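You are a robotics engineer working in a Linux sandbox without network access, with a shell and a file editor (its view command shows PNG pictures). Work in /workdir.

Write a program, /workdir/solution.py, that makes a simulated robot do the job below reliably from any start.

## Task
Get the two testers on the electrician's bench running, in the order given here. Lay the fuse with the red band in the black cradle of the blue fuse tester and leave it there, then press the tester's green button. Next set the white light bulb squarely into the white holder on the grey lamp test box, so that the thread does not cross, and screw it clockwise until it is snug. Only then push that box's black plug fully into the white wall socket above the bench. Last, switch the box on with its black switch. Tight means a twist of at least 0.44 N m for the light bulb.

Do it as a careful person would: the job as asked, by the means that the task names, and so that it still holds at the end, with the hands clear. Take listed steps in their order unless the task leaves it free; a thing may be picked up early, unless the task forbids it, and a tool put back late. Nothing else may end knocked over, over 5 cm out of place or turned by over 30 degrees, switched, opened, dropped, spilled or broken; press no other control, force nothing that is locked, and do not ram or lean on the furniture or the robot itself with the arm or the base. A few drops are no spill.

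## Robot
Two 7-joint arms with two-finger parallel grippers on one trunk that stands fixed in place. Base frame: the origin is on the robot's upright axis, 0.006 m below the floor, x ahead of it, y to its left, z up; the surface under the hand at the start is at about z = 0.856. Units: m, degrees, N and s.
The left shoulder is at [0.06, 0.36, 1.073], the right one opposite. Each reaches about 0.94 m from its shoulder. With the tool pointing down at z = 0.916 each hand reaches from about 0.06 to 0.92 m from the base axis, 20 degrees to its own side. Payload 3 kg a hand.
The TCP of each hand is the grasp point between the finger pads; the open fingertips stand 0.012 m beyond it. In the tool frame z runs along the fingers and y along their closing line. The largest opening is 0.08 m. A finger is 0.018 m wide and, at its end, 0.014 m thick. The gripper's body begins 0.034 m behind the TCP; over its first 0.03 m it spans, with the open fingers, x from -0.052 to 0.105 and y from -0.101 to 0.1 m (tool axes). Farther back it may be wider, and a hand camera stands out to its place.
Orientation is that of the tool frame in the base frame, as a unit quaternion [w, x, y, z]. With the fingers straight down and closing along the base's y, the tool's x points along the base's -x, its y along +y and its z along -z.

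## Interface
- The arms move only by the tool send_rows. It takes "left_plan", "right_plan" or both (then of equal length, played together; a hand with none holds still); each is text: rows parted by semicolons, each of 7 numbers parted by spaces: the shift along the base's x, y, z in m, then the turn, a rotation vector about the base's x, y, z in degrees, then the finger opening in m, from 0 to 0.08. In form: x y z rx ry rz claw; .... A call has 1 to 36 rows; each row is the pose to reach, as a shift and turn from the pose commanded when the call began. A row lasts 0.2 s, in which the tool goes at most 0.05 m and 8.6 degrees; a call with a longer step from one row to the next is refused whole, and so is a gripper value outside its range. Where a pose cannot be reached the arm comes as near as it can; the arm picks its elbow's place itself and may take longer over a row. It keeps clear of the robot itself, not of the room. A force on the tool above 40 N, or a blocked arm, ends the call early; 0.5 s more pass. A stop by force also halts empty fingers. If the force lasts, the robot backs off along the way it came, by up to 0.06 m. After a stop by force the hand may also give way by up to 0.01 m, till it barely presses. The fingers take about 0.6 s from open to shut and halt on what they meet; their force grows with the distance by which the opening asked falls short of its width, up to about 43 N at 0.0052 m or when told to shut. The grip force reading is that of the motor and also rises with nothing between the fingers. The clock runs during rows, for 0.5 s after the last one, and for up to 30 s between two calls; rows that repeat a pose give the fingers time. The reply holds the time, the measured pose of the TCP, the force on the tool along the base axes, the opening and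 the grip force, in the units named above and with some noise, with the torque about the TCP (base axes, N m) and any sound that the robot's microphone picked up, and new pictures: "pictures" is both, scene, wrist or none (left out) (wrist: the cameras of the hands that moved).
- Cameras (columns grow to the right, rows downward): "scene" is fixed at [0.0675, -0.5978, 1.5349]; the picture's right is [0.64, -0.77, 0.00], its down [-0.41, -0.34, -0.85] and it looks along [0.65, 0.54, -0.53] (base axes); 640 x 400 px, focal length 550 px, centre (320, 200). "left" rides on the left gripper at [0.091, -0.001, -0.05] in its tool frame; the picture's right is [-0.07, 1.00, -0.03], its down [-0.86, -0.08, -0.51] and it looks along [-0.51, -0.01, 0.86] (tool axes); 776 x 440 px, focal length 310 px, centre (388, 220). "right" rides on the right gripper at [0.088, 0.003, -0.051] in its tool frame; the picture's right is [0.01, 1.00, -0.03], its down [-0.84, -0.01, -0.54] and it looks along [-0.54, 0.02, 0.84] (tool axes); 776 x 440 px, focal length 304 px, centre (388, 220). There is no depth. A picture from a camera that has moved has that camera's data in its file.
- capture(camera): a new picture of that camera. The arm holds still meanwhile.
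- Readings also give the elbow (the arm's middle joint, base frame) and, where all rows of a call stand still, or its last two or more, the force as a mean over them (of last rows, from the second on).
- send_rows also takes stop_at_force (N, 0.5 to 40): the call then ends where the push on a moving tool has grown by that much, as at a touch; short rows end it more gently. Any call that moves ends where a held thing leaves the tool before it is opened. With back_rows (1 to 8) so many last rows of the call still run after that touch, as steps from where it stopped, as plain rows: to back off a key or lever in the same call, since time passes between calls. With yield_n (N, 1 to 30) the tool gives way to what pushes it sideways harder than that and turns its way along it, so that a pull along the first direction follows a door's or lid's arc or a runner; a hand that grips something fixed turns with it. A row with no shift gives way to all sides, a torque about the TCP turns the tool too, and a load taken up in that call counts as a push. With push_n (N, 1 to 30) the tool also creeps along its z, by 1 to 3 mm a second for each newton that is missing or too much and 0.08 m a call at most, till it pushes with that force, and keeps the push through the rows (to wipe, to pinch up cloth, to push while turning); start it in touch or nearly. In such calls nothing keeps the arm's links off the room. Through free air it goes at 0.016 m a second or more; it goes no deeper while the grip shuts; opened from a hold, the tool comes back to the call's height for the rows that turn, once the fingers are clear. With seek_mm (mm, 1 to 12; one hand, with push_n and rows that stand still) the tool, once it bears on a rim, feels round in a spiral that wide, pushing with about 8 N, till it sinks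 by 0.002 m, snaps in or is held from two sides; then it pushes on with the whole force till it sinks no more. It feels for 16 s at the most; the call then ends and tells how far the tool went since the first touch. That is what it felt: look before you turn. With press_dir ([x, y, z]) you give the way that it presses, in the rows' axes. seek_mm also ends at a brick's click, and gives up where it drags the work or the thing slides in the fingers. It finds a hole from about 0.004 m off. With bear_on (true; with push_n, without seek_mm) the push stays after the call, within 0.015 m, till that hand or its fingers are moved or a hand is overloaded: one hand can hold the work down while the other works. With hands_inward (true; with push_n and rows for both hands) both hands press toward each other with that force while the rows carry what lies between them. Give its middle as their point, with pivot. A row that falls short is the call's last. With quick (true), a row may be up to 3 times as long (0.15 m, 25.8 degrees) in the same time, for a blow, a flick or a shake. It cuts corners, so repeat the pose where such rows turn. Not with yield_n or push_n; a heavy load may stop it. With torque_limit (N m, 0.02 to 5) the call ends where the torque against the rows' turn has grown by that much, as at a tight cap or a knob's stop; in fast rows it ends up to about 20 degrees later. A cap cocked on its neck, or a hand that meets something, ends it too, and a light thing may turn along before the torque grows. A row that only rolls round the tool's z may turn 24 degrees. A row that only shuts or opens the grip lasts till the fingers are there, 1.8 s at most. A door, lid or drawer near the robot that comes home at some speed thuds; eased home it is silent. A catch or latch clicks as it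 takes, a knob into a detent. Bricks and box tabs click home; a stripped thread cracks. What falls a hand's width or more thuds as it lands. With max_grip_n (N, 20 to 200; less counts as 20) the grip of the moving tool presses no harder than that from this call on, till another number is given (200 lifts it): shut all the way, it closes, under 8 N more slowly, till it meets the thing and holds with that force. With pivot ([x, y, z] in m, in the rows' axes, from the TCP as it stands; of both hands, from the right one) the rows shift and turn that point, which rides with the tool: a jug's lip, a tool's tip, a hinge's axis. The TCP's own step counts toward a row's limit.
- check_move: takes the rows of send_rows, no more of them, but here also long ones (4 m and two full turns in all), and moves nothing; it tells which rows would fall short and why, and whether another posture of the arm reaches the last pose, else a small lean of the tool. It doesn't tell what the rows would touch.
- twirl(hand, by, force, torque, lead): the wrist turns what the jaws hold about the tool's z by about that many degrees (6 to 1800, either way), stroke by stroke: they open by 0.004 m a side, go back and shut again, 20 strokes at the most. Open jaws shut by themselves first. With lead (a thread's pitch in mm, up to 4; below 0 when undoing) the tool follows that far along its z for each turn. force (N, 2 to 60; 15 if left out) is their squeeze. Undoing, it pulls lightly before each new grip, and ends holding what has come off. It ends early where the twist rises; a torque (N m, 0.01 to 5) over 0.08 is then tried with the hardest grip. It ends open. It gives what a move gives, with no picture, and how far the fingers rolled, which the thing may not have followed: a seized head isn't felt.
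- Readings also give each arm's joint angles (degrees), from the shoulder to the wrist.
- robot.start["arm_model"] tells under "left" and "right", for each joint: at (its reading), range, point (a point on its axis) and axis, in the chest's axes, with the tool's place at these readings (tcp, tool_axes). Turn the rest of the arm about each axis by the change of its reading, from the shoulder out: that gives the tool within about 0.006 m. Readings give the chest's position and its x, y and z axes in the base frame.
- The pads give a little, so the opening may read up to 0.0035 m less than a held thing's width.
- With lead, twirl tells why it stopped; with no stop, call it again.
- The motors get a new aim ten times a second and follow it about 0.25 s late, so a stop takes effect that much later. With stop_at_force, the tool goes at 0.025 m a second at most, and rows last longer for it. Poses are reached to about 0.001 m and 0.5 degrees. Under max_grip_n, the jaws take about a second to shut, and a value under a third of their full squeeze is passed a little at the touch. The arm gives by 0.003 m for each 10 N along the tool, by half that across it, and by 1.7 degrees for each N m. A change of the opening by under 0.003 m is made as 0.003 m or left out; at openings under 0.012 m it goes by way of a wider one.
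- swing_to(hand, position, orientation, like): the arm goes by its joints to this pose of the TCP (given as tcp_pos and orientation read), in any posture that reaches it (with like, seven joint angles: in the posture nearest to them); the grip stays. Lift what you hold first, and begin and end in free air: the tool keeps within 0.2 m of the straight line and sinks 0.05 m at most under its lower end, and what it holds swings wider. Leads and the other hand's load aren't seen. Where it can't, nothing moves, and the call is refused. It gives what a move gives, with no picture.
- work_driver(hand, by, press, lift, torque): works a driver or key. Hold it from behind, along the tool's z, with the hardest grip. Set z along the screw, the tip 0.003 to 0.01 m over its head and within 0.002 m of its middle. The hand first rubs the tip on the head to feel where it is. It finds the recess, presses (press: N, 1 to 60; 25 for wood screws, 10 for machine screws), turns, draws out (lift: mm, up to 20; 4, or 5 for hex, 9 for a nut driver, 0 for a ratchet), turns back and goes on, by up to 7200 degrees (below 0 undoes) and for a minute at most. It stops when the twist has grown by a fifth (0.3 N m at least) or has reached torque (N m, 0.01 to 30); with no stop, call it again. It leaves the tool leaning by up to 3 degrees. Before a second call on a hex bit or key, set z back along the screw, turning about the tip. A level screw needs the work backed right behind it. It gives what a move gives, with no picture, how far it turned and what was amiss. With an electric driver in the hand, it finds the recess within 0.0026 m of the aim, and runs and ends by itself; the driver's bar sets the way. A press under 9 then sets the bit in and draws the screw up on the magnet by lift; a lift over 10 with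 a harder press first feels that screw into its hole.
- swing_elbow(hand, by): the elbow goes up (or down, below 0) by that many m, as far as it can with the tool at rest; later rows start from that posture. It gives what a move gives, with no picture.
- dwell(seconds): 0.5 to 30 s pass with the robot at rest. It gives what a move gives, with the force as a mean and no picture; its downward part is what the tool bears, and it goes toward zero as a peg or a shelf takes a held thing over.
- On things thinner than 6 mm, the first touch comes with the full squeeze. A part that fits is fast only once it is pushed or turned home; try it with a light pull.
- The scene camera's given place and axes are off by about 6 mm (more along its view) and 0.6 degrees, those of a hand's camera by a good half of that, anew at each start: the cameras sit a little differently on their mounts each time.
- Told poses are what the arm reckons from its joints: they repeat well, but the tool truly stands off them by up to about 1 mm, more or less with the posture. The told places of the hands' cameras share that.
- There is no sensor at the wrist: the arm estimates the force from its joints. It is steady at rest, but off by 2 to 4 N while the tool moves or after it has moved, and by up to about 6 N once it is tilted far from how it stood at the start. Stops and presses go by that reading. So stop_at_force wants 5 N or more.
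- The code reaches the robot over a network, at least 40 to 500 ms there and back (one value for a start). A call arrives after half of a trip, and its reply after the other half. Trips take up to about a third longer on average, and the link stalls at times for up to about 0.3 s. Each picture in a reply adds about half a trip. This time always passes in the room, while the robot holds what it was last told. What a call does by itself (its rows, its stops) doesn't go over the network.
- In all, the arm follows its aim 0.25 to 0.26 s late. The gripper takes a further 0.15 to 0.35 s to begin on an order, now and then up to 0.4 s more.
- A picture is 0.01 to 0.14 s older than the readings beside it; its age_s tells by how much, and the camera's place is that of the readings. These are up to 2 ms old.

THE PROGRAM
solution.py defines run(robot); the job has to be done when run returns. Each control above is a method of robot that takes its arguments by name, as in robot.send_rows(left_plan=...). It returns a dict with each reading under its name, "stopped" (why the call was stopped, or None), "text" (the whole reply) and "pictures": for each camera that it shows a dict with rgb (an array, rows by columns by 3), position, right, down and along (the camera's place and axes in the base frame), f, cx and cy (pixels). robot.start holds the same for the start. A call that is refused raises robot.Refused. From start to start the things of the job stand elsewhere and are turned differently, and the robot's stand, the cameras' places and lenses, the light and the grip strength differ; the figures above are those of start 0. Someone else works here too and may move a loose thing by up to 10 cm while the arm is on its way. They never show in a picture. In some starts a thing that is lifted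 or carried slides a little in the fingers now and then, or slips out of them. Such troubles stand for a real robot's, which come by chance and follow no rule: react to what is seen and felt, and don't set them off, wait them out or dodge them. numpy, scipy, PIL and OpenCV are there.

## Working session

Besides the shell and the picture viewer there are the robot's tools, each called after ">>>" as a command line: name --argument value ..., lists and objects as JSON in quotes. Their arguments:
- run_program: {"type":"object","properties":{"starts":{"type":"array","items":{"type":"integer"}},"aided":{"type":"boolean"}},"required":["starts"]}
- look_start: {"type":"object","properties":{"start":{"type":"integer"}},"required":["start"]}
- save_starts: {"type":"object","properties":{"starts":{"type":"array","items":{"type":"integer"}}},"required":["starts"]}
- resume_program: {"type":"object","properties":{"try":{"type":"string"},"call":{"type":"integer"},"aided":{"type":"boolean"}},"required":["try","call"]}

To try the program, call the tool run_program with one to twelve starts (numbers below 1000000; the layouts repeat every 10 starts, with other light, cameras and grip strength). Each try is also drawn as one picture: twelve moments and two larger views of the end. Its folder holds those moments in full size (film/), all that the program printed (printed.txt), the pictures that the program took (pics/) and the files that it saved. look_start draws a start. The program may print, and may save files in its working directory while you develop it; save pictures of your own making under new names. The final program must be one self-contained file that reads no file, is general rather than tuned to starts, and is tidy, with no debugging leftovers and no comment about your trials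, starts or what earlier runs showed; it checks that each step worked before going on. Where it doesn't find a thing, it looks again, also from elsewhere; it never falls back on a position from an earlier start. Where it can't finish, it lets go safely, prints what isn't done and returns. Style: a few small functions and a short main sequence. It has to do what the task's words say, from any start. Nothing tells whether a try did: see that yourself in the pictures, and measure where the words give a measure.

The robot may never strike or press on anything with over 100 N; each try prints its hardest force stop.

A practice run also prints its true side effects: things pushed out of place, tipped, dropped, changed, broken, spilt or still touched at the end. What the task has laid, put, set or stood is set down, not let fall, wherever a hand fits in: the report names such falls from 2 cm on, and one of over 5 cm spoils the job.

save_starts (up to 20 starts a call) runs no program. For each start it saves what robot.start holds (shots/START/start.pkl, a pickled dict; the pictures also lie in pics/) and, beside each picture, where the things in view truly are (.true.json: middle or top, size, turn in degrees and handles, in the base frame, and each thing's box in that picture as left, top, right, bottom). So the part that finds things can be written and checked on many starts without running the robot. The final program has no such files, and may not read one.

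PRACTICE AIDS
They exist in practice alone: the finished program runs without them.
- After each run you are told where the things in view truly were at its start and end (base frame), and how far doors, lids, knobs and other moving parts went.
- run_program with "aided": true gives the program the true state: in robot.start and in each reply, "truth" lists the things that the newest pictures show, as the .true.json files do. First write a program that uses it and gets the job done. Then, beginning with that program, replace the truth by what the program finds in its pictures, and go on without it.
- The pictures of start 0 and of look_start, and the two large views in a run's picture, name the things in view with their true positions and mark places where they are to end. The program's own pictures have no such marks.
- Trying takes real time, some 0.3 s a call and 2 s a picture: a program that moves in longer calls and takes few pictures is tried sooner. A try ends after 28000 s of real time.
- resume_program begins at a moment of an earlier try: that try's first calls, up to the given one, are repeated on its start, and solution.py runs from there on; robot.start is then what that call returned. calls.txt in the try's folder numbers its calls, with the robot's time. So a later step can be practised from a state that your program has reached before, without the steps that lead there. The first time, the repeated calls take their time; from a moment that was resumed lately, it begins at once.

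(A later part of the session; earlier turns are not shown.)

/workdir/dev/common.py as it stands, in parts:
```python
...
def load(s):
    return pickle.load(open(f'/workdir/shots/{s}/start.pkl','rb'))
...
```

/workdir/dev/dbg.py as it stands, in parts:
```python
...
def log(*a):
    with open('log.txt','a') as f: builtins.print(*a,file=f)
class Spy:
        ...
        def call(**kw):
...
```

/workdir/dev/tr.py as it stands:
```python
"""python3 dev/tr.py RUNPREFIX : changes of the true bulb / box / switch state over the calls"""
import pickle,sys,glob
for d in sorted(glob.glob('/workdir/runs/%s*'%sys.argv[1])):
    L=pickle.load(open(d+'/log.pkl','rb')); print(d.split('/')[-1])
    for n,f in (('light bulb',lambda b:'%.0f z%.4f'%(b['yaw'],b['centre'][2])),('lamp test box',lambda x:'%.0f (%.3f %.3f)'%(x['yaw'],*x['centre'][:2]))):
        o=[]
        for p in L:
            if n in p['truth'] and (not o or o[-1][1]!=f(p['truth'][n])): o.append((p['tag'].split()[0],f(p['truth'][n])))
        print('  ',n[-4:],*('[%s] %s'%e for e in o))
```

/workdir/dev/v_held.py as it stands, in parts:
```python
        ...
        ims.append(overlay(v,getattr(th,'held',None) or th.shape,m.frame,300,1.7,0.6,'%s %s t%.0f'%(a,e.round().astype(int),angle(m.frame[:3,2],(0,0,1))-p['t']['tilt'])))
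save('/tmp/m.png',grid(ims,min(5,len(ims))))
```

>>> run_program --starts '[116,120,121,122,123,124,125,126,127,128,129]' --aided true

```text
start 116: the program ran to its end; ended at 983 s after 519 calls; force stops 0; side effects: none; picture: runs/066_start116/film.png
truly, at the start (base frame, m): red fuse middle [0.531, 0.064, 0.866], turned 69.0 degrees; fuse cradle top [0.406, 0.227, 0.899], turned -95.0 degrees; fuse test button middle [0.486, 0.174, 0.903], slid to -0.0 (shut 0.0, open 0.004); lamp test box middle [0.674, -0.305, 0.905], turned 0.0 degrees; lamp test box plug middle [0.707, -0.44, 0.879], turned -90.0 degrees; lamp test box socket middle [0.8, -0.43, 1.027], turned -92.0 degrees; lamp test switch middle [0.724, -0.387, 0.887], turned to -0.0 degrees (shut 0.0, open 50.0); saddles drawer middle [0.717, -0.227, 1.314], slid to 0.0251 (shut 0.0, open 0.128); clips drawer middle [0.717, -0.227, 1.444], slid to 0.0252 (shut 0.0, open 0.128); markers drawer middle [0.717, -0.227, 1.249], slid to 0.0252 (shut 0.0, open 0.128); earths drawer middle [0.742, -0.228, 1.379], slid to 0.0 (shut 0.0, open 0.128); glands drawer middle [0.721, -0.128, 1.444], slid to 0.0251 (shut 0.0, open 0.128); glands packet middle [0.723, -0.128, 1.442], turned -92.0 degrees; studs drawer middle [0.746, -0.128, 1.379], slid to 0.0 (shut 0.0, open 0.128); crimps drawer middle [0.746, -0.128, 1.314], slid to 0.0 (shut 0.0, open 0.128); lock rings drawer middle [0.746, -0.128, 1.249], slid to 0.0 (shut 0.0, open 0.128)
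truly, at the end (base frame, m): red fuse middle [0.412, 0.224, 0.908], turned 85.0 degrees; fuse cradle top [0.406, 0.227, 0.899], turned -95.0 degrees; fuse test button middle [0.487, 0.174, 0.903], slid to -0.0 (shut 0.0, open 0.004); lamp test box middle [0.649, -0.349, 0.905], turned -27.0 degrees; lamp test box plug middle [0.786, -0.43, 1.027], turned -92.0 degrees; lamp test box socket middle [0.8, -0.43, 1.027], turned -92.0 degrees; lamp test switch middle [0.657, -0.444, 0.898], turned to 49.9 degrees (shut 0.0, open 50.0); light bulb middle [0.613, -0.331, 0.983], turned 36.0 degrees; double socket plate middle [0.309, -0.312, 0.871], turned -91.0 degrees; double socket plate middle [0.409, -0.316, 0.871], turned -90.0 degrees; cable connector middle [0.332, -0.548, 0.867], turned -2.0 degrees; double socket plate middle [0.31, -0.311, 0.862], turned -94.0 degrees; labels packet middle [0.717, 0.273, 1.247], turned -96.0 degrees; cable connector middle [0.373, -0.552, 0.867], turned -61.0 degrees; double socket plate middle [0.407, -0.314, 0.862], turned -94.0 degrees; connectors bin middle [0.371, -0.595, 0.892], turned -92.0 degrees
truly, parts that move: fuse test button slides from 0 (shut) to 4 (open) mm: -0 at the start, -0 to 3.5 on the way, -0 at the end; lamp test switch turns from 0 (shut) to 50 (open) degrees: -0 at the start, -0 to 49.9 on the way, 49.9 at the end; saddles drawer slides from 0 (shut) to 128 (open) mm: 25.1 at the start, 25.1 to 25.1 on the way, 25.1 at the end; clips drawer slides from 0 (shut) to 128 (open) mm: 25.2 at the start, 25.2 to 25.2 on the way, 25.2 at the end; markers drawer slides from 0 (shut) to 128 (open) mm: 25.2 at the start, 25.2 to 25.2 on the way, 25.2 at the end; earths drawer slides from 0 (shut) to 128 (open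) mm: 0 at the start, 0 to 0 on the way, 0 at the end; glands drawer slides from 0 (shut) to 128 (open) mm: 25.1 at the start, 25.1 to 25.1 on the way, 25.1 at the end; studs drawer slides from 0 (shut) to 128 (open) mm: 0 at the start, 0 to 0 on the way, 0 at the end

start 120: the program ran to its end; ended at 502 s after 239 calls; force stops 1, the hardest at 45 N; side effects: none; picture: runs/066_start120/film.png
truly, at the start (base frame, m): red fuse middle [0.608, 0.108, 0.854], turned 1.0 degrees; fuse cradle top [0.451, 0.264, 0.887], turned -84.0 degrees; fuse test button middle [0.54, 0.228, 0.891], slid to -0.0 (shut 0.0, open 0.004); lamp test box middle [0.749, -0.134, 0.893], turned 7.0 degrees; lamp test box plug middle [0.778, -0.368, 0.867], turned 152.0 degrees; lamp test box socket middle [0.96, -0.333, 1.015], turned -83.0 degrees; lamp test switch middle [0.808, -0.21, 0.874], turned to -0.0 degrees (shut 0.0, open 50.0); saddles drawer middle [0.847, -0.146, 1.302], slid to 0.0252 (shut 0.0, open 0.128); saddles packet middle [0.869, -0.143, 1.3], turned -79.0 degrees; markers drawer middle [0.872, -0.143, 1.237], slid to -0.0 (shut 0.0, open 0.128); bushes drawer middle [0.848, 0.056, 1.237], slid to 0.0 (shut 0.0, open 0.128); earths drawer middle [0.872, -0.143, 1.367], slid to 0.0 (shut 0.0, open 0.128); crimps drawer middle [0.86, -0.043, 1.302], slid to 0.0 (shut 0.0, open 0.128); lock rings drawer middle [0.86, -0.043, 1.237], slid to 0.0 (shut 0.0, open 0.128); light bulb middle [0.644, 0.028, 0.899], turned 8.0 degrees; yellow fuse middle [0.424, 0.092, 0.854], turned -91.0 degrees
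truly, at the end (base frame, m): red fuse middle [0.452, 0.265, 0.895], turned -82.0 degrees; fuse cradle top [0.451, 0.264, 0.887], turned -84.0 degrees; fuse test button middle [0.54, 0.228, 0.891], slid to -0.0 (shut 0.0, open 0.004); lamp test box middle [0.748, -0.135, 0.893], turned 7.0 degrees; lamp test box plug middle [0.947, -0.335, 1.015], turned -83.0 degrees; lamp test box socket middle [0.96, -0.333, 1.015], turned -83.0 degrees; lamp test switch middle [0.807, -0.211, 0.886], turned to 50.0 degrees (shut 0.0, open 50.0); voltage pen middle [0.443, 0.478, 0.854], turned -73.0 degrees; double socket plate middle [0.457, -0.293, 0.859], turned -82.0 degrees; double socket plate middle [0.458, -0.292, 0.85], turned -85.0 degrees; fuse tester middle [0.491, 0.268, 0.871], turned -84.0 degrees; cable connector middle [0.517, -0.522, 0.855], turned 7.0 degrees
truly, parts that move: fuse test button slides from 0 (shut) to 4 (open) mm: -0 at the start, -0 to 3.7 on the way, -0 at the end; lamp test switch turns from 0 (shut) to 50 (open) degrees: -0 at the start, -0 to 50 on the way, 50 at the end; saddles drawer slides from 0 (shut) to 128 (open) mm: 25.2 at the start, 25.2 to 25.2 on the way, 25.2 at the end; markers drawer slides from 0 (shut) to 128 (open) mm: -0 at the start, -0 to -0 on the way, -0 at the end; bushes drawer slides from 0 (shut) to 128 (open) mm: 0 at the start, 0 to 0 on the way, 0 at the end; earths drawer slides from 0 (shut) to 128 (open) mm: 0 at the start, 0 to 0 on the way, 0 at the end; crimps drawer slides from 0 (shut) to 128 (open) mm: 0 at the start, 0 to 0 on the way, 0 at the end; lock rings drawer slides from 0 (shut) to 128 (open) mm: 0 at the start, 0 to 0 on the way, 0 at the end

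start 121: the program ran to its end; ended at 498 s after 274 calls; force stops 0; side effects: none; picture: runs/066_start121/film.png
truly, at the start (base frame, m): red fuse middle [0.589, 0.087, 0.861], turned 59.0 degrees; fuse cradle top [0.456, 0.269, 0.894], turned -94.0 degrees; fuse test button middle [0.538, 0.218, 0.898], slid to -0.0 (shut 0.0, open 0.004); lamp test box middle [0.752, -0.11, 0.9], turned -107.0 degrees; lamp test box plug middle [0.82, -0.34, 0.874], turned -61.0 degrees; lamp test box socket middle [0.857, -0.409, 1.023], turned -92.0 degrees; lamp test switch middle [0.659, -0.135, 0.882], turned to -0.0 degrees (shut 0.0, open 50.0); saddles drawer middle [0.774, -0.206, 1.31], slid to 0.0254 (shut 0.0, open 0.128); earths drawer middle [0.799, -0.207, 1.375], slid to 0.0 (shut 0.0, open 0.128); clips drawer middle [0.799, -0.207, 1.44], slid to 0.0 (shut 0.0, open 0.128); markers drawer middle [0.799, -0.207, 1.245], slid to -0.0 (shut 0.0, open 0.128); studs drawer middle [0.802, -0.107, 1.375], slid to 0.0 (shut 0.0, open 0.128); markers packet middle [0.822, -0.208, 1.243], turned -88.0 degrees; glands drawer middle [0.802, -0.107, 1.44], slid to 0.0 (shut 0.0, open 0.128); crimps drawer middle [0.802, -0.107, 1.31], slid to 0.0 (shut 0.0, open 0.128); tails drawer middle [0.787, 0.194, 1.31], slid to 0.025 (shut 0.0, open 0.128)
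truly, at the end (base frame, m): red fuse middle [0.457, 0.266, 0.903], turned 86.0 degrees; fuse cradle top [0.456, 0.269, 0.894], turned -94.0 degrees; fuse test button middle [0.538, 0.218, 0.898], slid to -0.0 (shut 0.0, open 0.004); lamp test box middle [0.751, -0.11, 0.9], turned -106.0 degrees; lamp test box plug middle [0.843, -0.409, 1.023], turned -92.0 degrees; lamp test box socket middle [0.857, -0.409, 1.023], turned -92.0 degrees; lamp test switch middle [0.658, -0.135, 0.893], turned to 50.0 degrees (shut 0.0, open 50.0); cable connector middle [0.39, -0.527, 0.863], turned -2.0 degrees; double socket plate middle [0.366, -0.292, 0.866], turned -91.0 degrees; cable connector middle [0.43, -0.531, 0.863], turned -61.0 degrees; double socket plate middle [0.367, -0.291, 0.857], turned -94.0 degrees; cable connector middle [0.365, -0.571, 0.863], turned 97.0 degrees; voltage pen middle [0.47, 0.472, 0.862], turned -82.0 degrees; connectors bin middle [0.428, -0.575, 0.888], turned -92.0 degrees; cable connector middle [0.413, -0.567, 0.863], turned 65.0 degrees; double socket plate middle [0.466, -0.295, 0.866], turned -90.0 degrees
truly, parts that move: fuse test button slides from 0 (shut) to 4 (open) mm: -0 at the start, -0 to 2.5 on the way, -0 at the end; lamp test switch turns from 0 (shut) to 50 (open) degrees: -0 at the start, -0 to 50 on the way, 50 at the end; saddles drawer slides from 0 (shut) to 128 (open) mm: 25.4 at the start, 25.4 to 25.4 on the way, 25.4 at the end; earths drawer slides from 0 (shut) to 128 (open) mm: 0 at the start, 0 to 0 on the way, 0 at the end; clips drawer slides from 0 (shut) to 128 (open) mm: 0 at the start, 0 to 0 on the way, 0 at the end; markers drawer slides from 0 (shut) to 128 (open) mm: -0 at the start, -0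 to -0 on the way, -0 at the end; studs drawer slides from 0 (shut) to 128 (open) mm: 0 at the start, 0 to 0 on the way, 0 at the end; glands drawer slides from 0 (shut) to 128 (open) mm: 0 at the start, 0 to 0 on the way, 0 at the end

start 122: the program ran to its end; ended at 451 s after 240 calls; force stops 1, the hardest at 44 N; side effects: none; picture: runs/066_start122/film.png
truly, at the start (base frame, m): red fuse middle [0.366, 0.012, 0.855], turned -167.0 degrees; fuse cradle top [0.525, 0.158, 0.888], turned -90.0 degrees; fuse test button middle [0.61, 0.112, 0.892], slid to -0.0 (shut 0.0, open 0.004); lamp test box middle [0.674, -0.438, 0.894], turned -178.0 degrees; lamp test box plug middle [0.743, -0.711, 0.868], turned -141.0 degrees; lamp test box socket middle [0.872, -0.539, 1.017], turned -96.0 degrees; lamp test switch middle [0.621, -0.357, 0.876], turned to -0.0 degrees (shut 0.0, open 50.0); couplers drawer middle [0.833, -0.033, 1.239], slid to 0.0255 (shut 0.0, open 0.128); caps drawer middle [0.858, -0.035, 1.304], slid to -0.0 (shut 0.0, open 0.128); spares drawer middle [0.823, -0.132, 1.304], slid to 0.0254 (shut 0.0, open 0.128); tails drawer middle [0.869, 0.064, 1.304], slid to 0.0 (shut 0.0, open 0.128); blanks drawer middle [0.858, -0.035, 1.369], slid to 0.0 (shut 0.0, open 0.128); chocs drawer middle [0.869, 0.064, 1.369], slid to 0.0 (shut 0.0, open 0.128); earths drawer middle [0.828, -0.334, 1.369], slid to 0.0 (shut 0.0, open 0.128); grommets packet middle [0.836, 0.168, 1.432], turned -100.0 degrees; buttons drawer middle [0.869, 0.064, 1.239], slid to 0.0 (shut 0.0, open 0.128)
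truly, at the end (base frame, m): red fuse middle [0.525, 0.155, 0.897], turned -90.0 degrees; fuse cradle top [0.525, 0.158, 0.888], turned -90.0 degrees; fuse test button middle [0.61, 0.112, 0.892], slid to -0.0 (shut 0.0, open 0.004); lamp test box middle [0.701, -0.437, 0.894], turned -166.0 degrees; lamp test box plug middle [0.859, -0.538, 1.017], turned -96.0 degrees; lamp test box socket middle [0.872, -0.539, 1.017], turned -96.0 degrees; lamp test switch middle [0.632, -0.369, 0.887], turned to 50.0 degrees (shut 0.0, open 50.0); double socket plate middle [0.39, -0.389, 0.86], turned -95.0 degrees; double socket plate middle [0.391, -0.388, 0.851], turned -98.0 degrees; double socket plate middle [0.493, -0.395, 0.86], turned -91.0 degrees; double socket plate middle [0.491, -0.394, 0.851], turned -95.0 degrees; single back box middle [0.393, -0.224, 0.864], turned -89.0 degrees; cable connector middle [0.398, -0.626, 0.857], turned -6.0 degrees
truly, parts that move: fuse test button slides from 0 (shut) to 4 (open) mm: -0 at the start, -0 to 3.5 on the way, -0 at the end; lamp test switch turns from 0 (shut) to 50 (open) degrees: -0 at the start, -0 to 50 on the way, 50 at the end; couplers drawer slides from 0 (shut) to 128 (open) mm: 25.5 at the start, 25.5 to 25.5 on the way, 25.5 at the end; caps drawer slides from 0 (shut) to 128 (open) mm: -0 at the start, -0 to -0 on the way, -0 at the end; spares drawer slides from 0 (shut) to 128 (open) mm: 25.4 at the start, 25.4 to 25.4 on the way, 25.4 at the end; tails drawer slides from 0 (shut) to 128 (open) mm: 0 at the start, 0 to 0 on the way, 0 at the end; blanks drawer slides from 0 (shut) to 128 (open) mm: 0 at the start, 0 to 0 on the way, 0 at the end; chocs drawer slides from 0 (shut) to 128 (open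) mm: 0 at the start, 0 to 0 on the way, 0 at the end

start 123: the program ran to its end; ended at 473 s after 257 calls; force stops 0; side effects: none; picture: runs/066_start123/film.png
truly, at the start (base frame, m): red fuse middle [0.606, 0.096, 0.851], turned -105.0 degrees; fuse cradle top [0.445, 0.2, 0.884], turned -95.0 degrees; fuse test button middle [0.526, 0.148, 0.888], slid to -0.0 (shut 0.0, open 0.004); lamp test box middle [0.717, -0.268, 0.89], turned -4.0 degrees; lamp test box plug middle [0.797, -0.393, 0.863], turned 113.0 degrees; lamp test box socket middle [0.835, -0.462, 1.012], turned -93.0 degrees; lamp test switch middle [0.761, -0.353, 0.872], turned to -0.0 degrees (shut 0.0, open 50.0); markers drawer middle [0.757, -0.257, 1.234], slid to 0.0254 (shut 0.0, open 0.128); saddles drawer middle [0.782, -0.258, 1.299], slid to -0.0 (shut 0.0, open 0.128); earths drawer middle [0.782, -0.258, 1.364], slid to 0.0 (shut 0.0, open 0.128); studs drawer middle [0.763, -0.157, 1.364], slid to 0.0254 (shut 0.0, open 0.128); studs packet middle [0.765, -0.157, 1.362], turned -93.0 degrees; crimps drawer middle [0.788, -0.159, 1.299], slid to 0.0 (shut 0.0, open 0.128); pins packet middle [0.776, -0.058, 1.362], turned -97.0 degrees; lock rings drawer middle [0.788, -0.159, 1.234], slid to 0.0 (shut 0.0, open 0.128); spares drawer middle [0.794, -0.059, 1.299], slid to -0.0 (shut 0.0, open 0.128)
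truly, at the end (base frame, m): red fuse middle [0.443, 0.198, 0.893], turned -90.0 degrees; fuse cradle top [0.445, 0.2, 0.884], turned -95.0 degrees; fuse test button middle [0.526, 0.148, 0.888], slid to -0.0 (shut 0.0, open 0.004); lamp test box middle [0.699, -0.262, 0.89], turned -8.0 degrees; lamp test box plug middle [0.821, -0.461, 1.012], turned -95.0 degrees; lamp test box socket middle [0.835, -0.462, 1.012], turned -93.0 degrees; lamp test switch middle [0.737, -0.351, 0.883], turned to 49.9 degrees (shut 0.0, open 50.0); double socket plate middle [0.347, -0.332, 0.856], turned -92.0 degrees; double socket plate middle [0.348, -0.331, 0.847], turned -95.0 degrees; double socket plate middle [0.458, -0.345, 0.856], turned -97.0 degrees; voltage pen middle [0.471, 0.429, 0.851], turned -83.0 degrees; cable connector middle [0.365, -0.569, 0.852], turned -3.0 degrees; double socket plate middle [0.457, -0.344, 0.847], turned -100.0 degrees; cable connector middle [0.405, -0.573, 0.852], turned -62.0 degrees; connectors bin middle [0.402, -0.617, 0.877], turned -93.0 degrees; cable connector middle [0.339, -0.611, 0.852], turned 95.0 degrees
truly, parts that move: fuse test button slides from 0 (shut) to 4 (open) mm: -0 at the start, -0 to 3.1 on the way, -0 at the end; lamp test switch turns from 0 (shut) to 50 (open) degrees: -0 at the start, -0 to 49.9 on the way, 49.9 at the end; markers drawer slides from 0 (shut) to 128 (open) mm: 25.4 at the start, 25.4 to 25.4 on the way, 25.4 at the end; saddles drawer slides from 0 (shut) to 128 (open) mm: -0 at the start, -0 to -0 on the way, -0 at the end; earths drawer slides from 0 (shut) to 128 (open) mm: 0 at the start, 0 to 0 on the way, 0 at the end; studs drawer slides from 0 (shut) to 128 (open) mm: 25.4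 at the start, 25.4 to 25.4 on the way, 25.4 at the end; crimps drawer slides from 0 (shut) to 128 (open) mm: 0 at the start, 0 to 0 on the way, 0 at the end; lock rings drawer slides from 0 (shut) to 128 (open) mm: 0 at the start, 0 to 0 on the way, 0 at the end

start 124: the program ran to its end; ended at 503 s after 289 calls; force stops 0; side effects: none; picture: runs/066_start124/film.png
truly, at the start (base frame, m): red fuse middle [0.409, 0.076, 0.86], turned -133.0 degrees; fuse cradle top [0.48, 0.271, 0.893], turned -85.0 degrees; fuse test button middle [0.568, 0.233, 0.897], slid to -0.0 (shut 0.0, open 0.004); lamp test box middle [0.839, -0.032, 0.899], turned -136.0 degrees; lamp test box plug middle [0.922, -0.267, 0.872], turned 19.0 degrees; lamp test box socket middle [0.964, -0.326, 1.022], turned -85.0 degrees; lamp test switch middle [0.746, -0.007, 0.881], turned to -0.0 degrees (shut 0.0, open 50.0); caps drawer middle [0.831, 0.164, 1.309], slid to 0.0253 (shut 0.0, open 0.128); pins drawer middle [0.839, 0.064, 1.374], slid to 0.0254 (shut 0.0, open 0.128); tails drawer middle [0.847, 0.266, 1.309], slid to 0.0 (shut 0.0, open 0.128); labels packet middle [0.796, 0.362, 1.242], turned -89.0 degrees; studs drawer middle [0.848, -0.035, 1.374], slid to 0.0253 (shut 0.0, open 0.128); bushes packet middle [0.843, 0.076, 1.242], turned -86.0 degrees; couplers drawer middle [0.856, 0.166, 1.244], slid to -0.0 (shut 0.0, open 0.128); buttons drawer middle [0.847, 0.266, 1.244], slid to 0.0 (shut 0.0, open 0.128); labels drawer middle [0.813, 0.363, 1.244], slid to 0.0254 (shut 0.0, open 0.128)
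truly, at the end (base frame, m): red fuse middle [0.483, 0.274, 0.902], turned -89.0 degrees; fuse cradle top [0.48, 0.271, 0.893], turned -85.0 degrees; fuse test button middle [0.568, 0.233, 0.897], slid to -0.0 (shut 0.0, open 0.004); lamp test box middle [0.838, -0.033, 0.899], turned -136.0 degrees; lamp test box plug middle [0.951, -0.328, 1.022], turned -85.0 degrees; lamp test box socket middle [0.964, -0.326, 1.022], turned -85.0 degrees; lamp test switch middle [0.745, -0.009, 0.892], turned to 50.0 degrees (shut 0.0, open 50.0); voltage pen middle [0.474, 0.502, 0.861], turned -75.0 degrees; double socket plate middle [0.462, -0.269, 0.865], turned -84.0 degrees; cable connector middle [0.515, -0.5, 0.862], turned 5.0 degrees; cable connector middle [0.495, -0.546, 0.862], turned 104.0 degrees; double socket plate middle [0.463, -0.268, 0.856], turned -87.0 degrees; fuse tester middle [0.52, 0.274, 0.878], turned -85.0 degrees
truly, parts that move: fuse test button slides from 0 (shut) to 4 (open) mm: -0 at the start, -0 to 3.5 on the way, -0 at the end; lamp test switch turns from 0 (shut) to 50 (open) degrees: -0 at the start, -0 to 50 on the way, 50 at the end; caps drawer slides from 0 (shut) to 128 (open) mm: 25.3 at the start, 25.3 to 25.3 on the way, 25.3 at the end; pins drawer slides from 0 (shut) to 128 (open) mm: 25.4 at the start, 25.4 to 25.4 on the way, 25.4 at the end; tails drawer slides from 0 (shut) to 128 (open) mm: 0 at the start, 0 to 0 on the way, 0 at the end; studs drawer slides from 0 (shut) to 128 (open) mm: 25.3 at the start, 25.3 to 25.3 on the way, 25.3 at the end; couplers drawer slides from 0 (shut) to 128 (open) mm: -0 at the start, -0 to -0 on the way, -0 at the end; buttons drawer slides from 0 (shut) to 128 (open) mm: 0 at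 the start, 0 to 0 on the way, 0 at the end

start 125: the program ran to its end; ended at 475 s after 257 calls; force stops 0; side effects: none; picture: runs/066_start125/film.png
truly, at the start (base frame, m): red fuse middle [0.368, 0.266, 0.851], turned 153.0 degrees; fuse cradle top [0.467, 0.235, 0.883], turned -95.0 degrees; fuse test button middle [0.547, 0.182, 0.887], slid to -0.0 (shut 0.0, open 0.004); lamp test box middle [0.648, -0.277, 0.889], turned -48.0 degrees; lamp test box plug middle [0.598, -0.546, 0.863], turned 48.0 degrees; lamp test box socket middle [0.834, -0.442, 1.012], turned -94.0 degrees; lamp test switch middle [0.621, -0.369, 0.871], turned to -0.0 degrees (shut 0.0, open 50.0); earths drawer middle [0.759, -0.236, 1.364], slid to 0.0251 (shut 0.0, open 0.128); earths packet middle [0.781, -0.237, 1.362], turned -90.0 degrees; pins packet middle [0.781, -0.037, 1.362], turned -98.0 degrees; blanks drawer middle [0.779, 0.064, 1.364], slid to 0.0255 (shut 0.0, open 0.128); clips drawer middle [0.784, -0.237, 1.429], slid to 0.0 (shut 0.0, open 0.128); saddles drawer middle [0.784, -0.237, 1.299], slid to -0.0 (shut 0.0, open 0.128); couplers drawer middle [0.78, 0.064, 1.234], slid to 0.025 (shut 0.0, open 0.128); crimps drawer middle [0.766, -0.136, 1.299], slid to 0.0251 (shut 0.0, open 0.128); studs drawer middle [0.766, -0.136, 1.364], slid to 0.0251 (shut 0.0, open 0.128)
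truly, at the end (base frame, m): red fuse middle [0.475, 0.231, 0.892], turned -95.0 degrees; fuse cradle top [0.467, 0.235, 0.883], turned -95.0 degrees; fuse test button middle [0.547, 0.182, 0.888], slid to -0.0 (shut 0.0, open 0.004); lamp test box middle [0.647, -0.278, 0.889], turned -47.0 degrees; lamp test box plug middle [0.821, -0.441, 1.012], turned -94.0 degrees; lamp test box socket middle [0.834, -0.442, 1.012], turned -94.0 degrees; lamp test switch middle [0.621, -0.37, 0.883], turned to 49.9 degrees (shut 0.0, open 50.0); double socket plate middle [0.34, -0.313, 0.855], turned -95.0 degrees; cable connector middle [0.363, -0.543, 0.852], turned -4.0 degrees; double socket plate middle [0.341, -0.312, 0.846], turned -99.0 degrees; double socket plate middle [0.446, -0.323, 0.855], turned -93.0 degrees; cable connector middle [0.403, -0.548, 0.852], turned -63.0 degrees; light bulb middle [0.62, -0.248, 0.968], turned 29.0 degrees; connectors bin middle [0.4, -0.591, 0.877], turned -94.0 degrees; voltage pen middle [0.481, 0.453, 0.851], turned -84.0 degrees; double socket plate middle [0.444, -0.321, 0.846], turned -96.0 degrees
truly, parts that move: fuse test button slides from 0 (shut) to 4 (open) mm: -0 at the start, -0 to 2.8 on the way, -0 at the end; lamp test switch turns from 0 (shut) to 50 (open) degrees: -0 at the start, -0 to 49.9 on the way, 49.9 at the end; earths drawer slides from 0 (shut) to 128 (open) mm: 25.1 at the start, 25.1 to 25.1 on the way, 25.1 at the end; blanks drawer slides from 0 (shut) to 128 (open) mm: 25.5 at the start, 25.5 to 25.5 on the way, 25.5 at the end; clips drawer slides from 0 (shut) to 128 (open) mm: 0 at the start, 0 to 0 on the way, 0 at the end; saddles drawer slides from 0 (shut) to 128 (open) mm: -0 at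 the start, -0 to -0 on the way, -0 at the end; couplers drawer slides from 0 (shut) to 128 (open) mm: 25 at the start, 25 to 25 on the way, 25 at the end; crimps drawer slides from 0 (shut) to 128 (open) mm: 25.1 at the start, 25.1 to 25.1 on the way, 25.1 at the end

start 126: the program ran to its end; ended at 540 s after 277 calls; force stops 1, the hardest at 43 N; side effects: none; picture: runs/066_start126/film.png
truly, at the start (base frame, m): red fuse middle [0.531, 0.064, 0.857], turned 69.0 degrees; fuse cradle top [0.406, 0.227, 0.89], turned -95.0 degrees; fuse test button middle [0.486, 0.174, 0.894], slid to -0.0 (shut 0.0, open 0.004); lamp test box middle [0.674, -0.305, 0.896], turned 0.0 degrees; lamp test box plug middle [0.707, -0.44, 0.87], turned -90.0 degrees; lamp test box socket middle [0.8, -0.43, 1.018], turned -92.0 degrees; lamp test switch middle [0.724, -0.387, 0.877], turned to -0.0 degrees (shut 0.0, open 50.0); pins drawer middle [0.724, -0.028, 1.37], slid to 0.0252 (shut 0.0, open 0.128); bushes packet middle [0.732, -0.028, 1.238], turned -96.0 degrees; earths drawer middle [0.717, -0.227, 1.37], slid to 0.0251 (shut 0.0, open 0.128); spares drawer middle [0.749, -0.028, 1.305], slid to -0.0 (shut 0.0, open 0.128); caps drawer middle [0.753, 0.071, 1.305], slid to -0.0 (shut 0.0, open 0.128); saddles drawer middle [0.742, -0.228, 1.305], slid to -0.0 (shut 0.0, open 0.128); bushes drawer middle [0.749, -0.028, 1.24], slid to 0.0 (shut 0.0, open 0.128); blanks drawer middle [0.753, 0.071, 1.37], slid to 0.0 (shut 0.0, open 0.128); couplers drawer middle [0.753, 0.071, 1.24], slid to -0.0 (shut 0.0, open 0.128)
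truly, at the end (base frame, m): red fuse middle [0.405, 0.226, 0.898], turned 83.0 degrees; fuse cradle top [0.406, 0.227, 0.89], turned -95.0 degrees; fuse test button middle [0.487, 0.174, 0.894], slid to -0.0 (shut 0.0, open 0.004); lamp test box middle [0.64, -0.325, 0.896], turned -16.0 degrees; lamp test box plug middle [0.786, -0.43, 1.018], turned -92.0 degrees; lamp test box socket middle [0.8, -0.43, 1.018], turned -92.0 degrees; lamp test switch middle [0.666, -0.418, 0.889], turned to 49.9 degrees (shut 0.0, open 50.0); light bulb middle [0.601, -0.314, 0.974], turned 49.0 degrees; double socket plate middle [0.309, -0.312, 0.862], turned -91.0 degrees; double socket plate middle [0.409, -0.316, 0.862], turned -90.0 degrees; cable connector middle [0.332, -0.548, 0.858], turned -2.0 degrees; double socket plate middle [0.31, -0.311, 0.853], turned -94.0 degrees; cable connector middle [0.373, -0.552, 0.858], turned -61.0 degrees; double socket plate middle [0.407, -0.314, 0.853], turned -94.0 degrees; connectors bin middle [0.371, -0.595, 0.883], turned -92.0 degrees; cable connector middle [0.416, -0.567, 0.858], turned 165.0 degrees
truly, parts that move: fuse test button slides from 0 (shut) to 4 (open) mm: -0 at the start, -0 to 3.1 on the way, -0 at the end; lamp test switch turns from 0 (shut) to 50 (open) degrees: -0 at the start, -0 to 49.9 on the way, 49.9 at the end; pins drawer slides from 0 (shut) to 128 (open) mm: 25.2 at the start, 25.2 to 25.2 on the way, 25.2 at the end; earths drawer slides from 0 (shut) to 128 (open) mm: 25.1 at the start, 25.1 to 25.1 on the way, 25.1 at the end; spares drawer slides from 0 (shut) to 128 (open) mm: -0 at the start, -0 to -0 on the way, -0 at the end; caps drawer slides from 0 (shut) to 128 (open) mm: -0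 at the start, -0 to -0 on the way, -0 at the end; saddles drawer slides from 0 (shut) to 128 (open) mm: -0 at the start, -0 to -0 on the way, -0 at the end; bushes drawer slides from 0 (shut) to 128 (open) mm: 0 at the start, 0 to 0 on the way, 0 at the end

start 127: the program ran to its end; ended at 725 s after 332 calls; force stops 0; side effects: none; picture: runs/066_start127/film.png
truly, at the start (base frame, m): red fuse middle [0.395, 0.271, 0.849], turned 54.0 degrees; fuse cradle top [0.497, 0.288, 0.881], turned -86.0 degrees; fuse test button middle [0.585, 0.249, 0.885], slid to -0.0 (shut 0.0, open 0.004); lamp test box middle [0.842, -0.09, 0.887], turned -117.0 degrees; lamp test box plug middle [0.917, -0.258, 0.863], turned -13.0 degrees; lamp test box socket middle [0.963, -0.324, 1.01], turned -85.0 degrees; lamp test switch middle [0.746, -0.098, 0.869], turned to -0.0 degrees (shut 0.0, open 50.0); links packet middle [0.801, 0.366, 1.295], turned -89.0 degrees; couplers drawer middle [0.834, 0.168, 1.232], slid to 0.0252 (shut 0.0, open 0.128); tails drawer middle [0.851, 0.269, 1.297], slid to 0.0 (shut 0.0, open 0.128); links drawer middle [0.818, 0.367, 1.297], slid to 0.0252 (shut 0.0, open 0.128); buttons drawer middle [0.851, 0.269, 1.232], slid to 0.0 (shut 0.0, open 0.128); chocs drawer middle [0.851, 0.269, 1.362], slid to 0.0 (shut 0.0, open 0.128); caps drawer middle [0.859, 0.17, 1.297], slid to -0.0 (shut 0.0, open 0.128); sleeving drawer middle [0.825, 0.267, 1.427], slid to 0.0255 (shut 0.0, open 0.128); sleeving packet middle [0.828, 0.267, 1.425], turned -85.0 degrees
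truly, at the end (base frame, m): red fuse middle [0.5, 0.285, 0.89], turned 91.0 degrees; fuse cradle top [0.497, 0.288, 0.881], turned -86.0 degrees; fuse test button middle [0.585, 0.249, 0.886], slid to -0.0 (shut 0.0, open 0.004); lamp test box middle [0.803, -0.123, 0.887], turned -115.0 degrees; lamp test box plug middle [0.825, -0.311, 0.858], turned -39.0 degrees; lamp test box socket middle [0.963, -0.324, 1.01], turned -85.0 degrees; lamp test switch middle [0.708, -0.134, 0.869], turned to -0.0 degrees (shut 0.0, open 50.0); voltage pen middle [0.48, 0.509, 0.849], turned -75.0 degrees; cable connector middle [0.512, -0.494, 0.85], turned 5.0 degrees; double socket plate middle [0.461, -0.262, 0.853], turned -84.0 degrees; cable connector middle [0.492, -0.539, 0.85], turned 103.0 degrees
truly, parts that move: fuse test button slides from 0 (shut) to 4 (open) mm: -0 at the start, -0 to 2.6 on the way, -0 at the end; lamp test switch turns from 0 (shut) to 50 (open) degrees: -0 at the start, -0 to -0 on the way, -0 at the end; couplers drawer slides from 0 (shut) to 128 (open) mm: 25.2 at the start, 25.2 to 25.2 on the way, 25.2 at the end; tails drawer slides from 0 (shut) to 128 (open) mm: 0 at the start, 0 to 0 on the way, 0 at the end; links drawer slides from 0 (shut) to 128 (open) mm: 25.2 at the start, 25.2 to 25.2 on the way, 25.2 at the end; buttons drawer slides from 0 (shut) to 128 (open) mm: 0 at the start, 0 to 0 on the way, 0 at the end; chocs drawer slides from 0 (shut) to 128 (open) mm: 0 at the start, 0 to 0 on the way, 0 at the end; caps drawer slides from 0 (shut) to 128 (open) mm: -0 at the start, -0 to -0 on the way, -0 at the end
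Not done, as the right hand finds no clear way: plug in, switch on

start 128: the program ran to its end; ended at 480 s after 231 calls; force stops 0; side effects: test bulb tipped; picture: runs/066_start128/film.png
truly, at the start (base frame, m): red fuse middle [0.394, 0.106, 0.863], turned -7.0 degrees; fuse cradle top [0.51, 0.194, 0.896], turned -90.0 degrees; fuse test button middle [0.595, 0.148, 0.9], slid to -0.0 (shut 0.0, open 0.004); lamp test box middle [0.782, -0.413, 0.902], turned 8.0 degrees; lamp test box plug middle [0.891, -0.282, 0.876], turned 113.0 degrees; lamp test box socket middle [0.922, -0.467, 1.024], turned -92.0 degrees; lamp test switch middle [0.842, -0.488, 0.884], turned to -0.0 degrees (shut 0.0, open 50.0); saddles drawer middle [0.864, -0.265, 1.311], slid to -0.0 (shut 0.0, open 0.128); markers drawer middle [0.864, -0.265, 1.246], slid to -0.0 (shut 0.0, open 0.128); earths drawer middle [0.864, -0.265, 1.376], slid to 0.0 (shut 0.0, open 0.128); couplers drawer middle [0.849, 0.036, 1.246], slid to 0.0252 (shut 0.0, open 0.128); chocs drawer middle [0.853, 0.136, 1.376], slid to 0.0255 (shut 0.0, open 0.128); clips drawer middle [0.864, -0.265, 1.441], slid to 0.0 (shut 0.0, open 0.128); buttons drawer middle [0.853, 0.136, 1.246], slid to 0.0252 (shut 0.0, open 0.128); buttons packet middle [0.856, 0.135, 1.244], turned -92.0 degrees; pins packet middle [0.854, -0.065, 1.374], turned -96.0 degrees
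truly, at the end (base frame, m): red fuse middle [0.511, 0.195, 0.905], turned 90.0 degrees; fuse cradle top [0.511, 0.193, 0.896], turned -90.0 degrees; fuse test button middle [0.595, 0.148, 0.9], slid to -0.0 (shut 0.0, open 0.004); lamp test box middle [0.782, -0.413, 0.902], turned 8.0 degrees; lamp test box plug middle [0.891, -0.282, 0.876], turned 113.0 degrees; lamp test box socket middle [0.922, -0.467, 1.024], turned -92.0 degrees; double socket plate middle [0.429, -0.349, 0.868], turned -93.0 degrees; double socket plate middle [0.43, -0.348, 0.859], turned -96.0 degrees; double socket plate middle [0.531, -0.353, 0.868], turned -90.0 degrees; cable connector middle [0.454, -0.585, 0.864], turned -2.0 degrees; double socket plate middle [0.529, -0.351, 0.859], turned -94.0 degrees; cable connector middle [0.43, -0.628, 0.864], turned 97.0 degrees; cable connector middle [0.495, -0.589, 0.864], turned -61.0 degrees
truly, parts that move: fuse test button slides from 0 (shut) to 4 (open) mm: -0 at the start, -0 to 3.6 on the way, -0 at the end; lamp test switch turns from 0 (shut) to 50 (open) degrees: -0 at the start, -0 to -0 on the way, -0 at the end; saddles drawer slides from 0 (shut) to 128 (open) mm: -0 at the start, -0 to -0 on the way, -0 at the end; markers drawer slides from 0 (shut) to 128 (open) mm: -0 at the start, -0 to -0 on the way, -0 at the end; earths drawer slides from 0 (shut) to 128 (open) mm: 0 at the start, 0 to 0 on the way, 0 at the end; couplers drawer slides from 0 (shut) to 128 (open) mm: 25.2 at the start, 25.2 to 25.2 on the way, 25.2 at the end; chocs drawer slides from 0 (shut) to 128 (open) mm: 25.5 at the start, 25.5 to 25.5 on the way, 25.5 at the end; clips drawer slides from 0 (shut) to 128 (open) mm: 0 at the start, 0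 to 0 on the way, 0 at the end
Not done, as the right hand finds no clear way: fit the bulb, plug in, switch on

start 129: the program ran to its end; ended at 494 s after 263 calls; force stops 0; side effects: none; picture: runs/066_start129/film.png
truly, at the start (base frame, m): red fuse middle [0.633, 0.158, 0.854], turned -26.0 degrees; fuse cradle top [0.485, 0.341, 0.887], turned -83.0 degrees; fuse test button middle [0.575, 0.307, 0.891], slid to -0.0 (shut 0.0, open 0.004); lamp test box middle [0.767, -0.123, 0.893], turned -80.0 degrees; lamp test box plug middle [0.947, -0.377, 0.867], turned 161.0 degrees; lamp test box socket middle [0.99, -0.251, 1.015], turned -84.0 degrees; lamp test switch middle [0.694, -0.187, 0.875], turned to -0.0 degrees (shut 0.0, open 50.0); pins packet middle [0.839, 0.134, 1.365], turned -88.0 degrees; pins drawer middle [0.857, 0.136, 1.367], slid to 0.0251 (shut 0.0, open 0.128); tails drawer middle [0.834, 0.335, 1.302], slid to 0.0251 (shut 0.0, open 0.128); tails packet middle [0.837, 0.335, 1.3], turned -84.0 degrees; blanks drawer middle [0.87, 0.238, 1.367], slid to 0.0 (shut 0.0, open 0.128); caps drawer middle [0.87, 0.238, 1.302], slid to -0.0 (shut 0.0, open 0.128); ferrules drawer middle [0.87, 0.238, 1.432], slid to -0.0 (shut 0.0, open 0.128); lugs packet middle [0.806, 0.432, 1.365], turned -88.0 degrees; grommets packet middle [0.806, 0.432, 1.43], turned -88.0 degrees
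truly, at the end (base frame, m): red fuse middle [0.485, 0.34, 0.896], turned -81.0 degrees; fuse cradle top [0.486, 0.341, 0.887], turned -83.0 degrees; fuse test button middle [0.576, 0.307, 0.891], slid to -0.0 (shut 0.0, open 0.004); lamp test box middle [0.766, -0.123, 0.893], turned -80.0 degrees; lamp test box plug middle [0.977, -0.253, 1.015], turned -84.0 degrees; lamp test box socket middle [0.99, -0.251, 1.015], turned -84.0 degrees; lamp test switch middle [0.694, -0.187, 0.886], turned to 50.0 degrees (shut 0.0, open 50.0); fuse tester middle [0.525, 0.346, 0.871], turned -83.0 degrees; cable connector middle [0.527, -0.482, 0.855], turned 105.0 degrees; cable connector middle [0.545, -0.436, 0.855], turned 6.0 degrees; voltage pen middle [0.481, 0.565, 0.854], turned -74.0 degrees
truly, parts that move: fuse test button slides from 0 (shut) to 4 (open) mm: -0 at the start, -0 to 2.5 on the way, -0 at the end; lamp test switch turns from 0 (shut) to 50 (open) degrees: -0 at the start, -0 to 50 on the way, 50 at the end; pins drawer slides from 0 (shut) to 128 (open) mm: 25.1 at the start, 25.1 to 25.1 on the way, 25.1 at the end; tails drawer slides from 0 (shut) to 128 (open) mm: 25.1 at the start, 25.1 to 25.1 on the way, 25.1 at the end; blanks drawer slides from 0 (shut) to 128 (open) mm: 0 at the start, 0 to 0 on the way, 0 at the end; caps drawer slides from 0 (shut) to 128 (open) mm: -0 at the start, -0 to -0 on the way, -0 at the end; ferrules drawer slides from 0 (shut) to 128 (open) mm: -0 at the start, -0 to -0 on the way, -0 at the end; saddles drawer slides from 0 (shut) to 128 (open) mm: -0 at the start, -0 to -0 on the way, -0 at the end
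```

```bash
cd /workdir && W=110 dev/lg 066 'FAILED|left the tool' | uniq -c | cut -c5-; A='## fit_the_bulb' W=120 dev/lg 066_start128 '^[!]|FAILED|chose|slide|route|fit bulb|held' | head -16; A='## plug_in' W=120 dev/lg 066_start127 '^[!]|FAILED|chose|slide|route|fit plug|held' | head -16
```

```text
  1 === 066_start116
  1 #! FAILED the red fuse is no longer where it was
  2 #! FAILED the right hand finds no clear way
  2 #! FAILED the plug is not fully in
  1 #! FAILED the plug does not go into the wall socket
  1 === 066_start120
  1 === 066_start121
  1 === 066_start122
  1 === 066_start123
  1 === 066_start124
  1 === 066_start125
  1 === 066_start126
  1 #! FAILED the right hand finds no clear way
  1 === 066_start127
  1 #! FAILED the plug does not go into the wall socket
  7 #! FAILED the right hand finds no clear way
  1 === 066_start128
  1 !114 swing_to r t 220.5 [0.6414, -0.2214, 1.0216] F [0.4, -1.9, 0.3] M [0.39, 0.02, -0.04] w 0.0305 dq 5.9 sto
  1 #! FAILED the right arm was stopped on its way
  1 #! FAILED the bulb is not in the hand
  6 #! FAILED the right hand finds no clear way
  1 === 066_start129
=== 066_start128
#22 [106] fit bulb sup 0.68 ev 110 err [-0.1 0.3 -1.8] yaw -2 tilt 0.4 (true -2 0)
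# chose cost 0.9 30/0/-0.0 -> -63/0/-0.0 gap 34 53 open 0.080
#24 [113] held bulb sup 0.61 ev 30 err [-0.8 0.1 -1.1] yaw 0 tilt 0.6 (true -2 0)
# slide [-0.3 0.4 -0.1] [-0. 0.5 0.] w 0.057
# chose cost 0.9 7/1/-0.0 -> -63/1/-0.0 gap 51 open 0.067
!114 swing_to r t 220.5 [0.6414, -0.2214, 1.0216] F [0.4, -1.9, 0.3] M [0.39, 0.02, -0.04] w 0.0305 dq 5.9 stopped (righ
#! FAILED the right arm was stopped on its way
#25 [115] held bulb sup 0.09 ev -22 err [19.6 -14.5 111.8] yaw -24 tilt 7.4 (true 2 85)
# slide [1.8 0.4 0.7] [-0.4 1.1 0.] w 0.0305
# chose cost 0.0 30/2/-0.0 -> 30/2/-0.0 gap 40 open 0.041
#! FAILED the bulb is not in the hand
#27 [139] fit bulb sup 0.34 ev 1 err [-80.6 306.5 44.4] yaw -160 tilt 63.3 (true 11 75)
#28 [146] fit bulb sup 0.83 ev 146 err [-0.8 0.6 -2.7] yaw -3 tilt 74.5 (true 11 75)
#29 [154] fit bulb sup 0.80 ev 143 err [-0.4 -0.2 -2.2] yaw 87 tilt 74.8 (true 11 75)
#! FAILED the right hand finds no clear way
=== 066_start127
#28 [159] fit plug sup 0.65 ev 127 err [-0.2 0. 0.6] yaw -18 tilt 15.2 (true -19 15)
# chose cost -7.4 -13/40/-0.6 -> -21/90/-0.0 gap 12 38 open 0.052
#30 [168] held plug sup 0.54 ev 25 err [1.9 -0.2 0.3] yaw -34 tilt 73.9 (true -34 74)
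# slide [0.2 1.7 1.4] [-0.3 0.9 0.6] w 0.0402
# chose cost 0.0 -22/90/-0.0 -> -22/90/-0.0 gap 39 open 0.050
# chose cost 0.8 45/30/-0.4 -> 45/30/0.5 gap 54 open 0.040
# chose cost 0.0 -22/90/-0.0 -> -22/90/-0.0 gap 39 open 0.050
#31 [178] held plug sup 0.51 ev 21 err [1. -1.1 0.8] yaw -86 tilt 90.5 (true -86 90)
# slide [0.1 0.6 -0.1] [-0.5 0.2 0.6] w 0.0402
#32 [179] held plug sup 0.51 ev 21 err [0.1 -0.8 1.4] yaw -86 tilt 90.7 (true -86 90)
# slide [0.3 -0.4 -0.] [-0.1 0.1 0.1] w 0.0402
!181 r t 340.6 [0.9149, -0.3435, 1.0096] F [-0.1, 6.7, -1.1] M [0.01, 0.34, -0.67] w 0.0402 {'force': 6} 
!182 r t 351.5 [0.9209, -0.35, 1.0123] F [0.3, 5.8, -1.3] M [-0.03, 0.54, -0.67] w 0.0402 {'push_n': 12, 'seek_mm': 6} 
#34 [183] held plug sup 0.44 ev 13 err [-0.2 -2.5 0.9] yaw -83 tilt 88.5 (true -76 87)
# slide [-1. -1.3 -3.5] [0.9 0.5 -0.6] w 0.0402
```

```bash
cd /workdir && A='^#34' W=105 dev/lg 066_start127 'seek|FAILED|chose|fit plug|held' | head -27; python3 dev/tr.py 066_start127 | tail -1; cat > dev/at.py <<'E'
"""python3 dev/at.py RUN call.. [RUN call..] -> /tmp/m.png: the pictures taken at these calls"""
import sys,pickle,cv2,numpy as np
out=[]
for a in sys.argv[1:]:
    if '_' in a: L=pickle.load(open(f'/workdir/runs/{a}/log.pkl','rb')); continue
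    p=min(L,key=lambda p:abs(int(p['tag'].split()[0])-int(a))); im=cv2.resize(p['rgb'][...,::-1],(388,220),interpolation=cv2.INTER_AREA)
    out.append(cv2.putText(im,p['tag'].split()[0],(4,16),0,.5,(0,255,255)))
out+=[out[0]*0]*(-len(out)%3); cv2.imwrite('/tmp/m.png',np.vstack([np.hstack(out[i:i+3]) for i in range(0,len(out),3)]))
E
python3 dev/at.py 066_start127 168 178 183 199 260 066_start128 154
```

```text
=== 066_start127
#34 [183] held plug sup 0.44 ev 13 err [-0.2 -2.5 0.9] yaw -83 tilt 88.5 (true -76 87)
#35 [185] held plug sup 0.53 ev 22 err [-0.1 -2.1 0.4] yaw -83 tilt 87.5 (true -76 87)
!188 r t 363.4 [0.9212, -0.3484, 1.0108] F [-0.2, 5.9, -0.3] M [0.01, 0.44, -0.76] w 0.0402 {'push_n': 12
#37 [189] held plug sup 0.50 ev 19 err [-0.2 -2.5 0.2] yaw -86 tilt 90.1 (true -78 90)
#38 [191] held plug sup 0.50 ev 19 err [-1.3 -2.5 -0.1] yaw -86 tilt 90.0 (true -78 90)
!194 r t 377.9 [0.9214, -0.348, 1.0106] F [0.4, 5.5, 0.2] M [-0.05, 0.24, -0.91] w 0.0402 {'push_n': 12, 
#40 [195] held plug sup 0.53 ev 21 err [-1.1 -2.6 -0.] yaw -87 tilt 90.1 (true -78 90)
#41 [197] held plug sup 0.54 ev 22 err [-1.2 -2.3 0.1] yaw -87 tilt 90.3 (true -79 90)
.200 r t 399.4 [0.9201, -0.3336, 1.0111] F [-6.6, 4.4, -0.2] M [-0.09, 0.11, -0.99] w 0.0402 {'push_n': 1
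#43 [201] held plug sup 0.56 ev 24 err [-1.3 -3.2 -0.2] yaw -82 tilt 89.6 (true -71 90)
#44 [203] held plug sup 0.57 ev 24 err [-0.9 -3. -0.2] yaw -82 tilt 89.6 (true -71 90)
!206 r t 410.6 [0.9201, -0.3334, 1.0105] F [0.4, 5.4, 1.4] M [0.0, 0.38, -0.72] w 0.0402 {'push_n': 12, '
#46 [207] held plug sup 0.55 ev 23 err [-1.5 -3.6 -0.8] yaw -84 tilt 90.2 (true -72 90)
#47 [209] held plug sup 0.54 ev 22 err [-1.4 -4.3 -0.9] yaw -84 tilt 90.3 (true -71 90)
.212 r t 431.9 [0.9175, -0.3467, 1.0117] F [-6.0, 8.5, 0.0] M [0.03, 0.44, -0.68] w 0.0399 {'push_n': 12,
#49 [213] held plug sup 0.48 ev 15 err [-1.6 -5.1 -0.8] yaw -85 tilt 89.9 (true -69 89)
#50 [215] held plug sup 0.54 ev 19 err [-1.7 -5.1 -0.5] yaw -86 tilt 90.0 (true -70 89)
.218 r t 452.4 [0.9217, -0.3498, 1.0102] F [-5.4, 7.6, 0.8] M [0.0, 0.28, -0.84] w 0.0399 {'push_n': 12, 
#52 [219] held plug sup 0.48 ev 17 err [-1.6 -3.1 -0.4] yaw -87 tilt 90.6 (true -76 91)
#! FAILED the plug does not go into the wall socket
#53 [221] held plug sup 0.49 ev 17 err [-1.5 -3.7 -1.] yaw -87 tilt 90.5 (true -76 91)
# chose cost 0.2 -16/27/-0.5 -> -16/27/-0.5 gap 15 open 0.050
# chose cost 0.8 0/30/-0.4 -> 0/30/0.1 gap 48 open 0.040
# chose cost 0.2 -16/27/-0.5 -> -16/27/-0.5 gap 15 open 0.050
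#54 [232] held plug sup 0.55 ev 25 err [2.4 -1.2 1.5] yaw -19 tilt 0.3 (true -15 11)
#55 [245] fit plug sup 0.43 ev 37 err [-9.3 10.7 -4.1] yaw -33 tilt 11.8 (true -39 86)
    box [0] -117 (0.842 -0.090) [149] -116 (0.843 -0.091) [178] -97 (0.849 -0.137) [179] -97 (0.849 -0.138) [183] -95 (0.854 -0.146) [195] -94 (0.857 -0.152) [232] -116 (0.802 -0.114) [238] -115 (0.803 -0.123)
```

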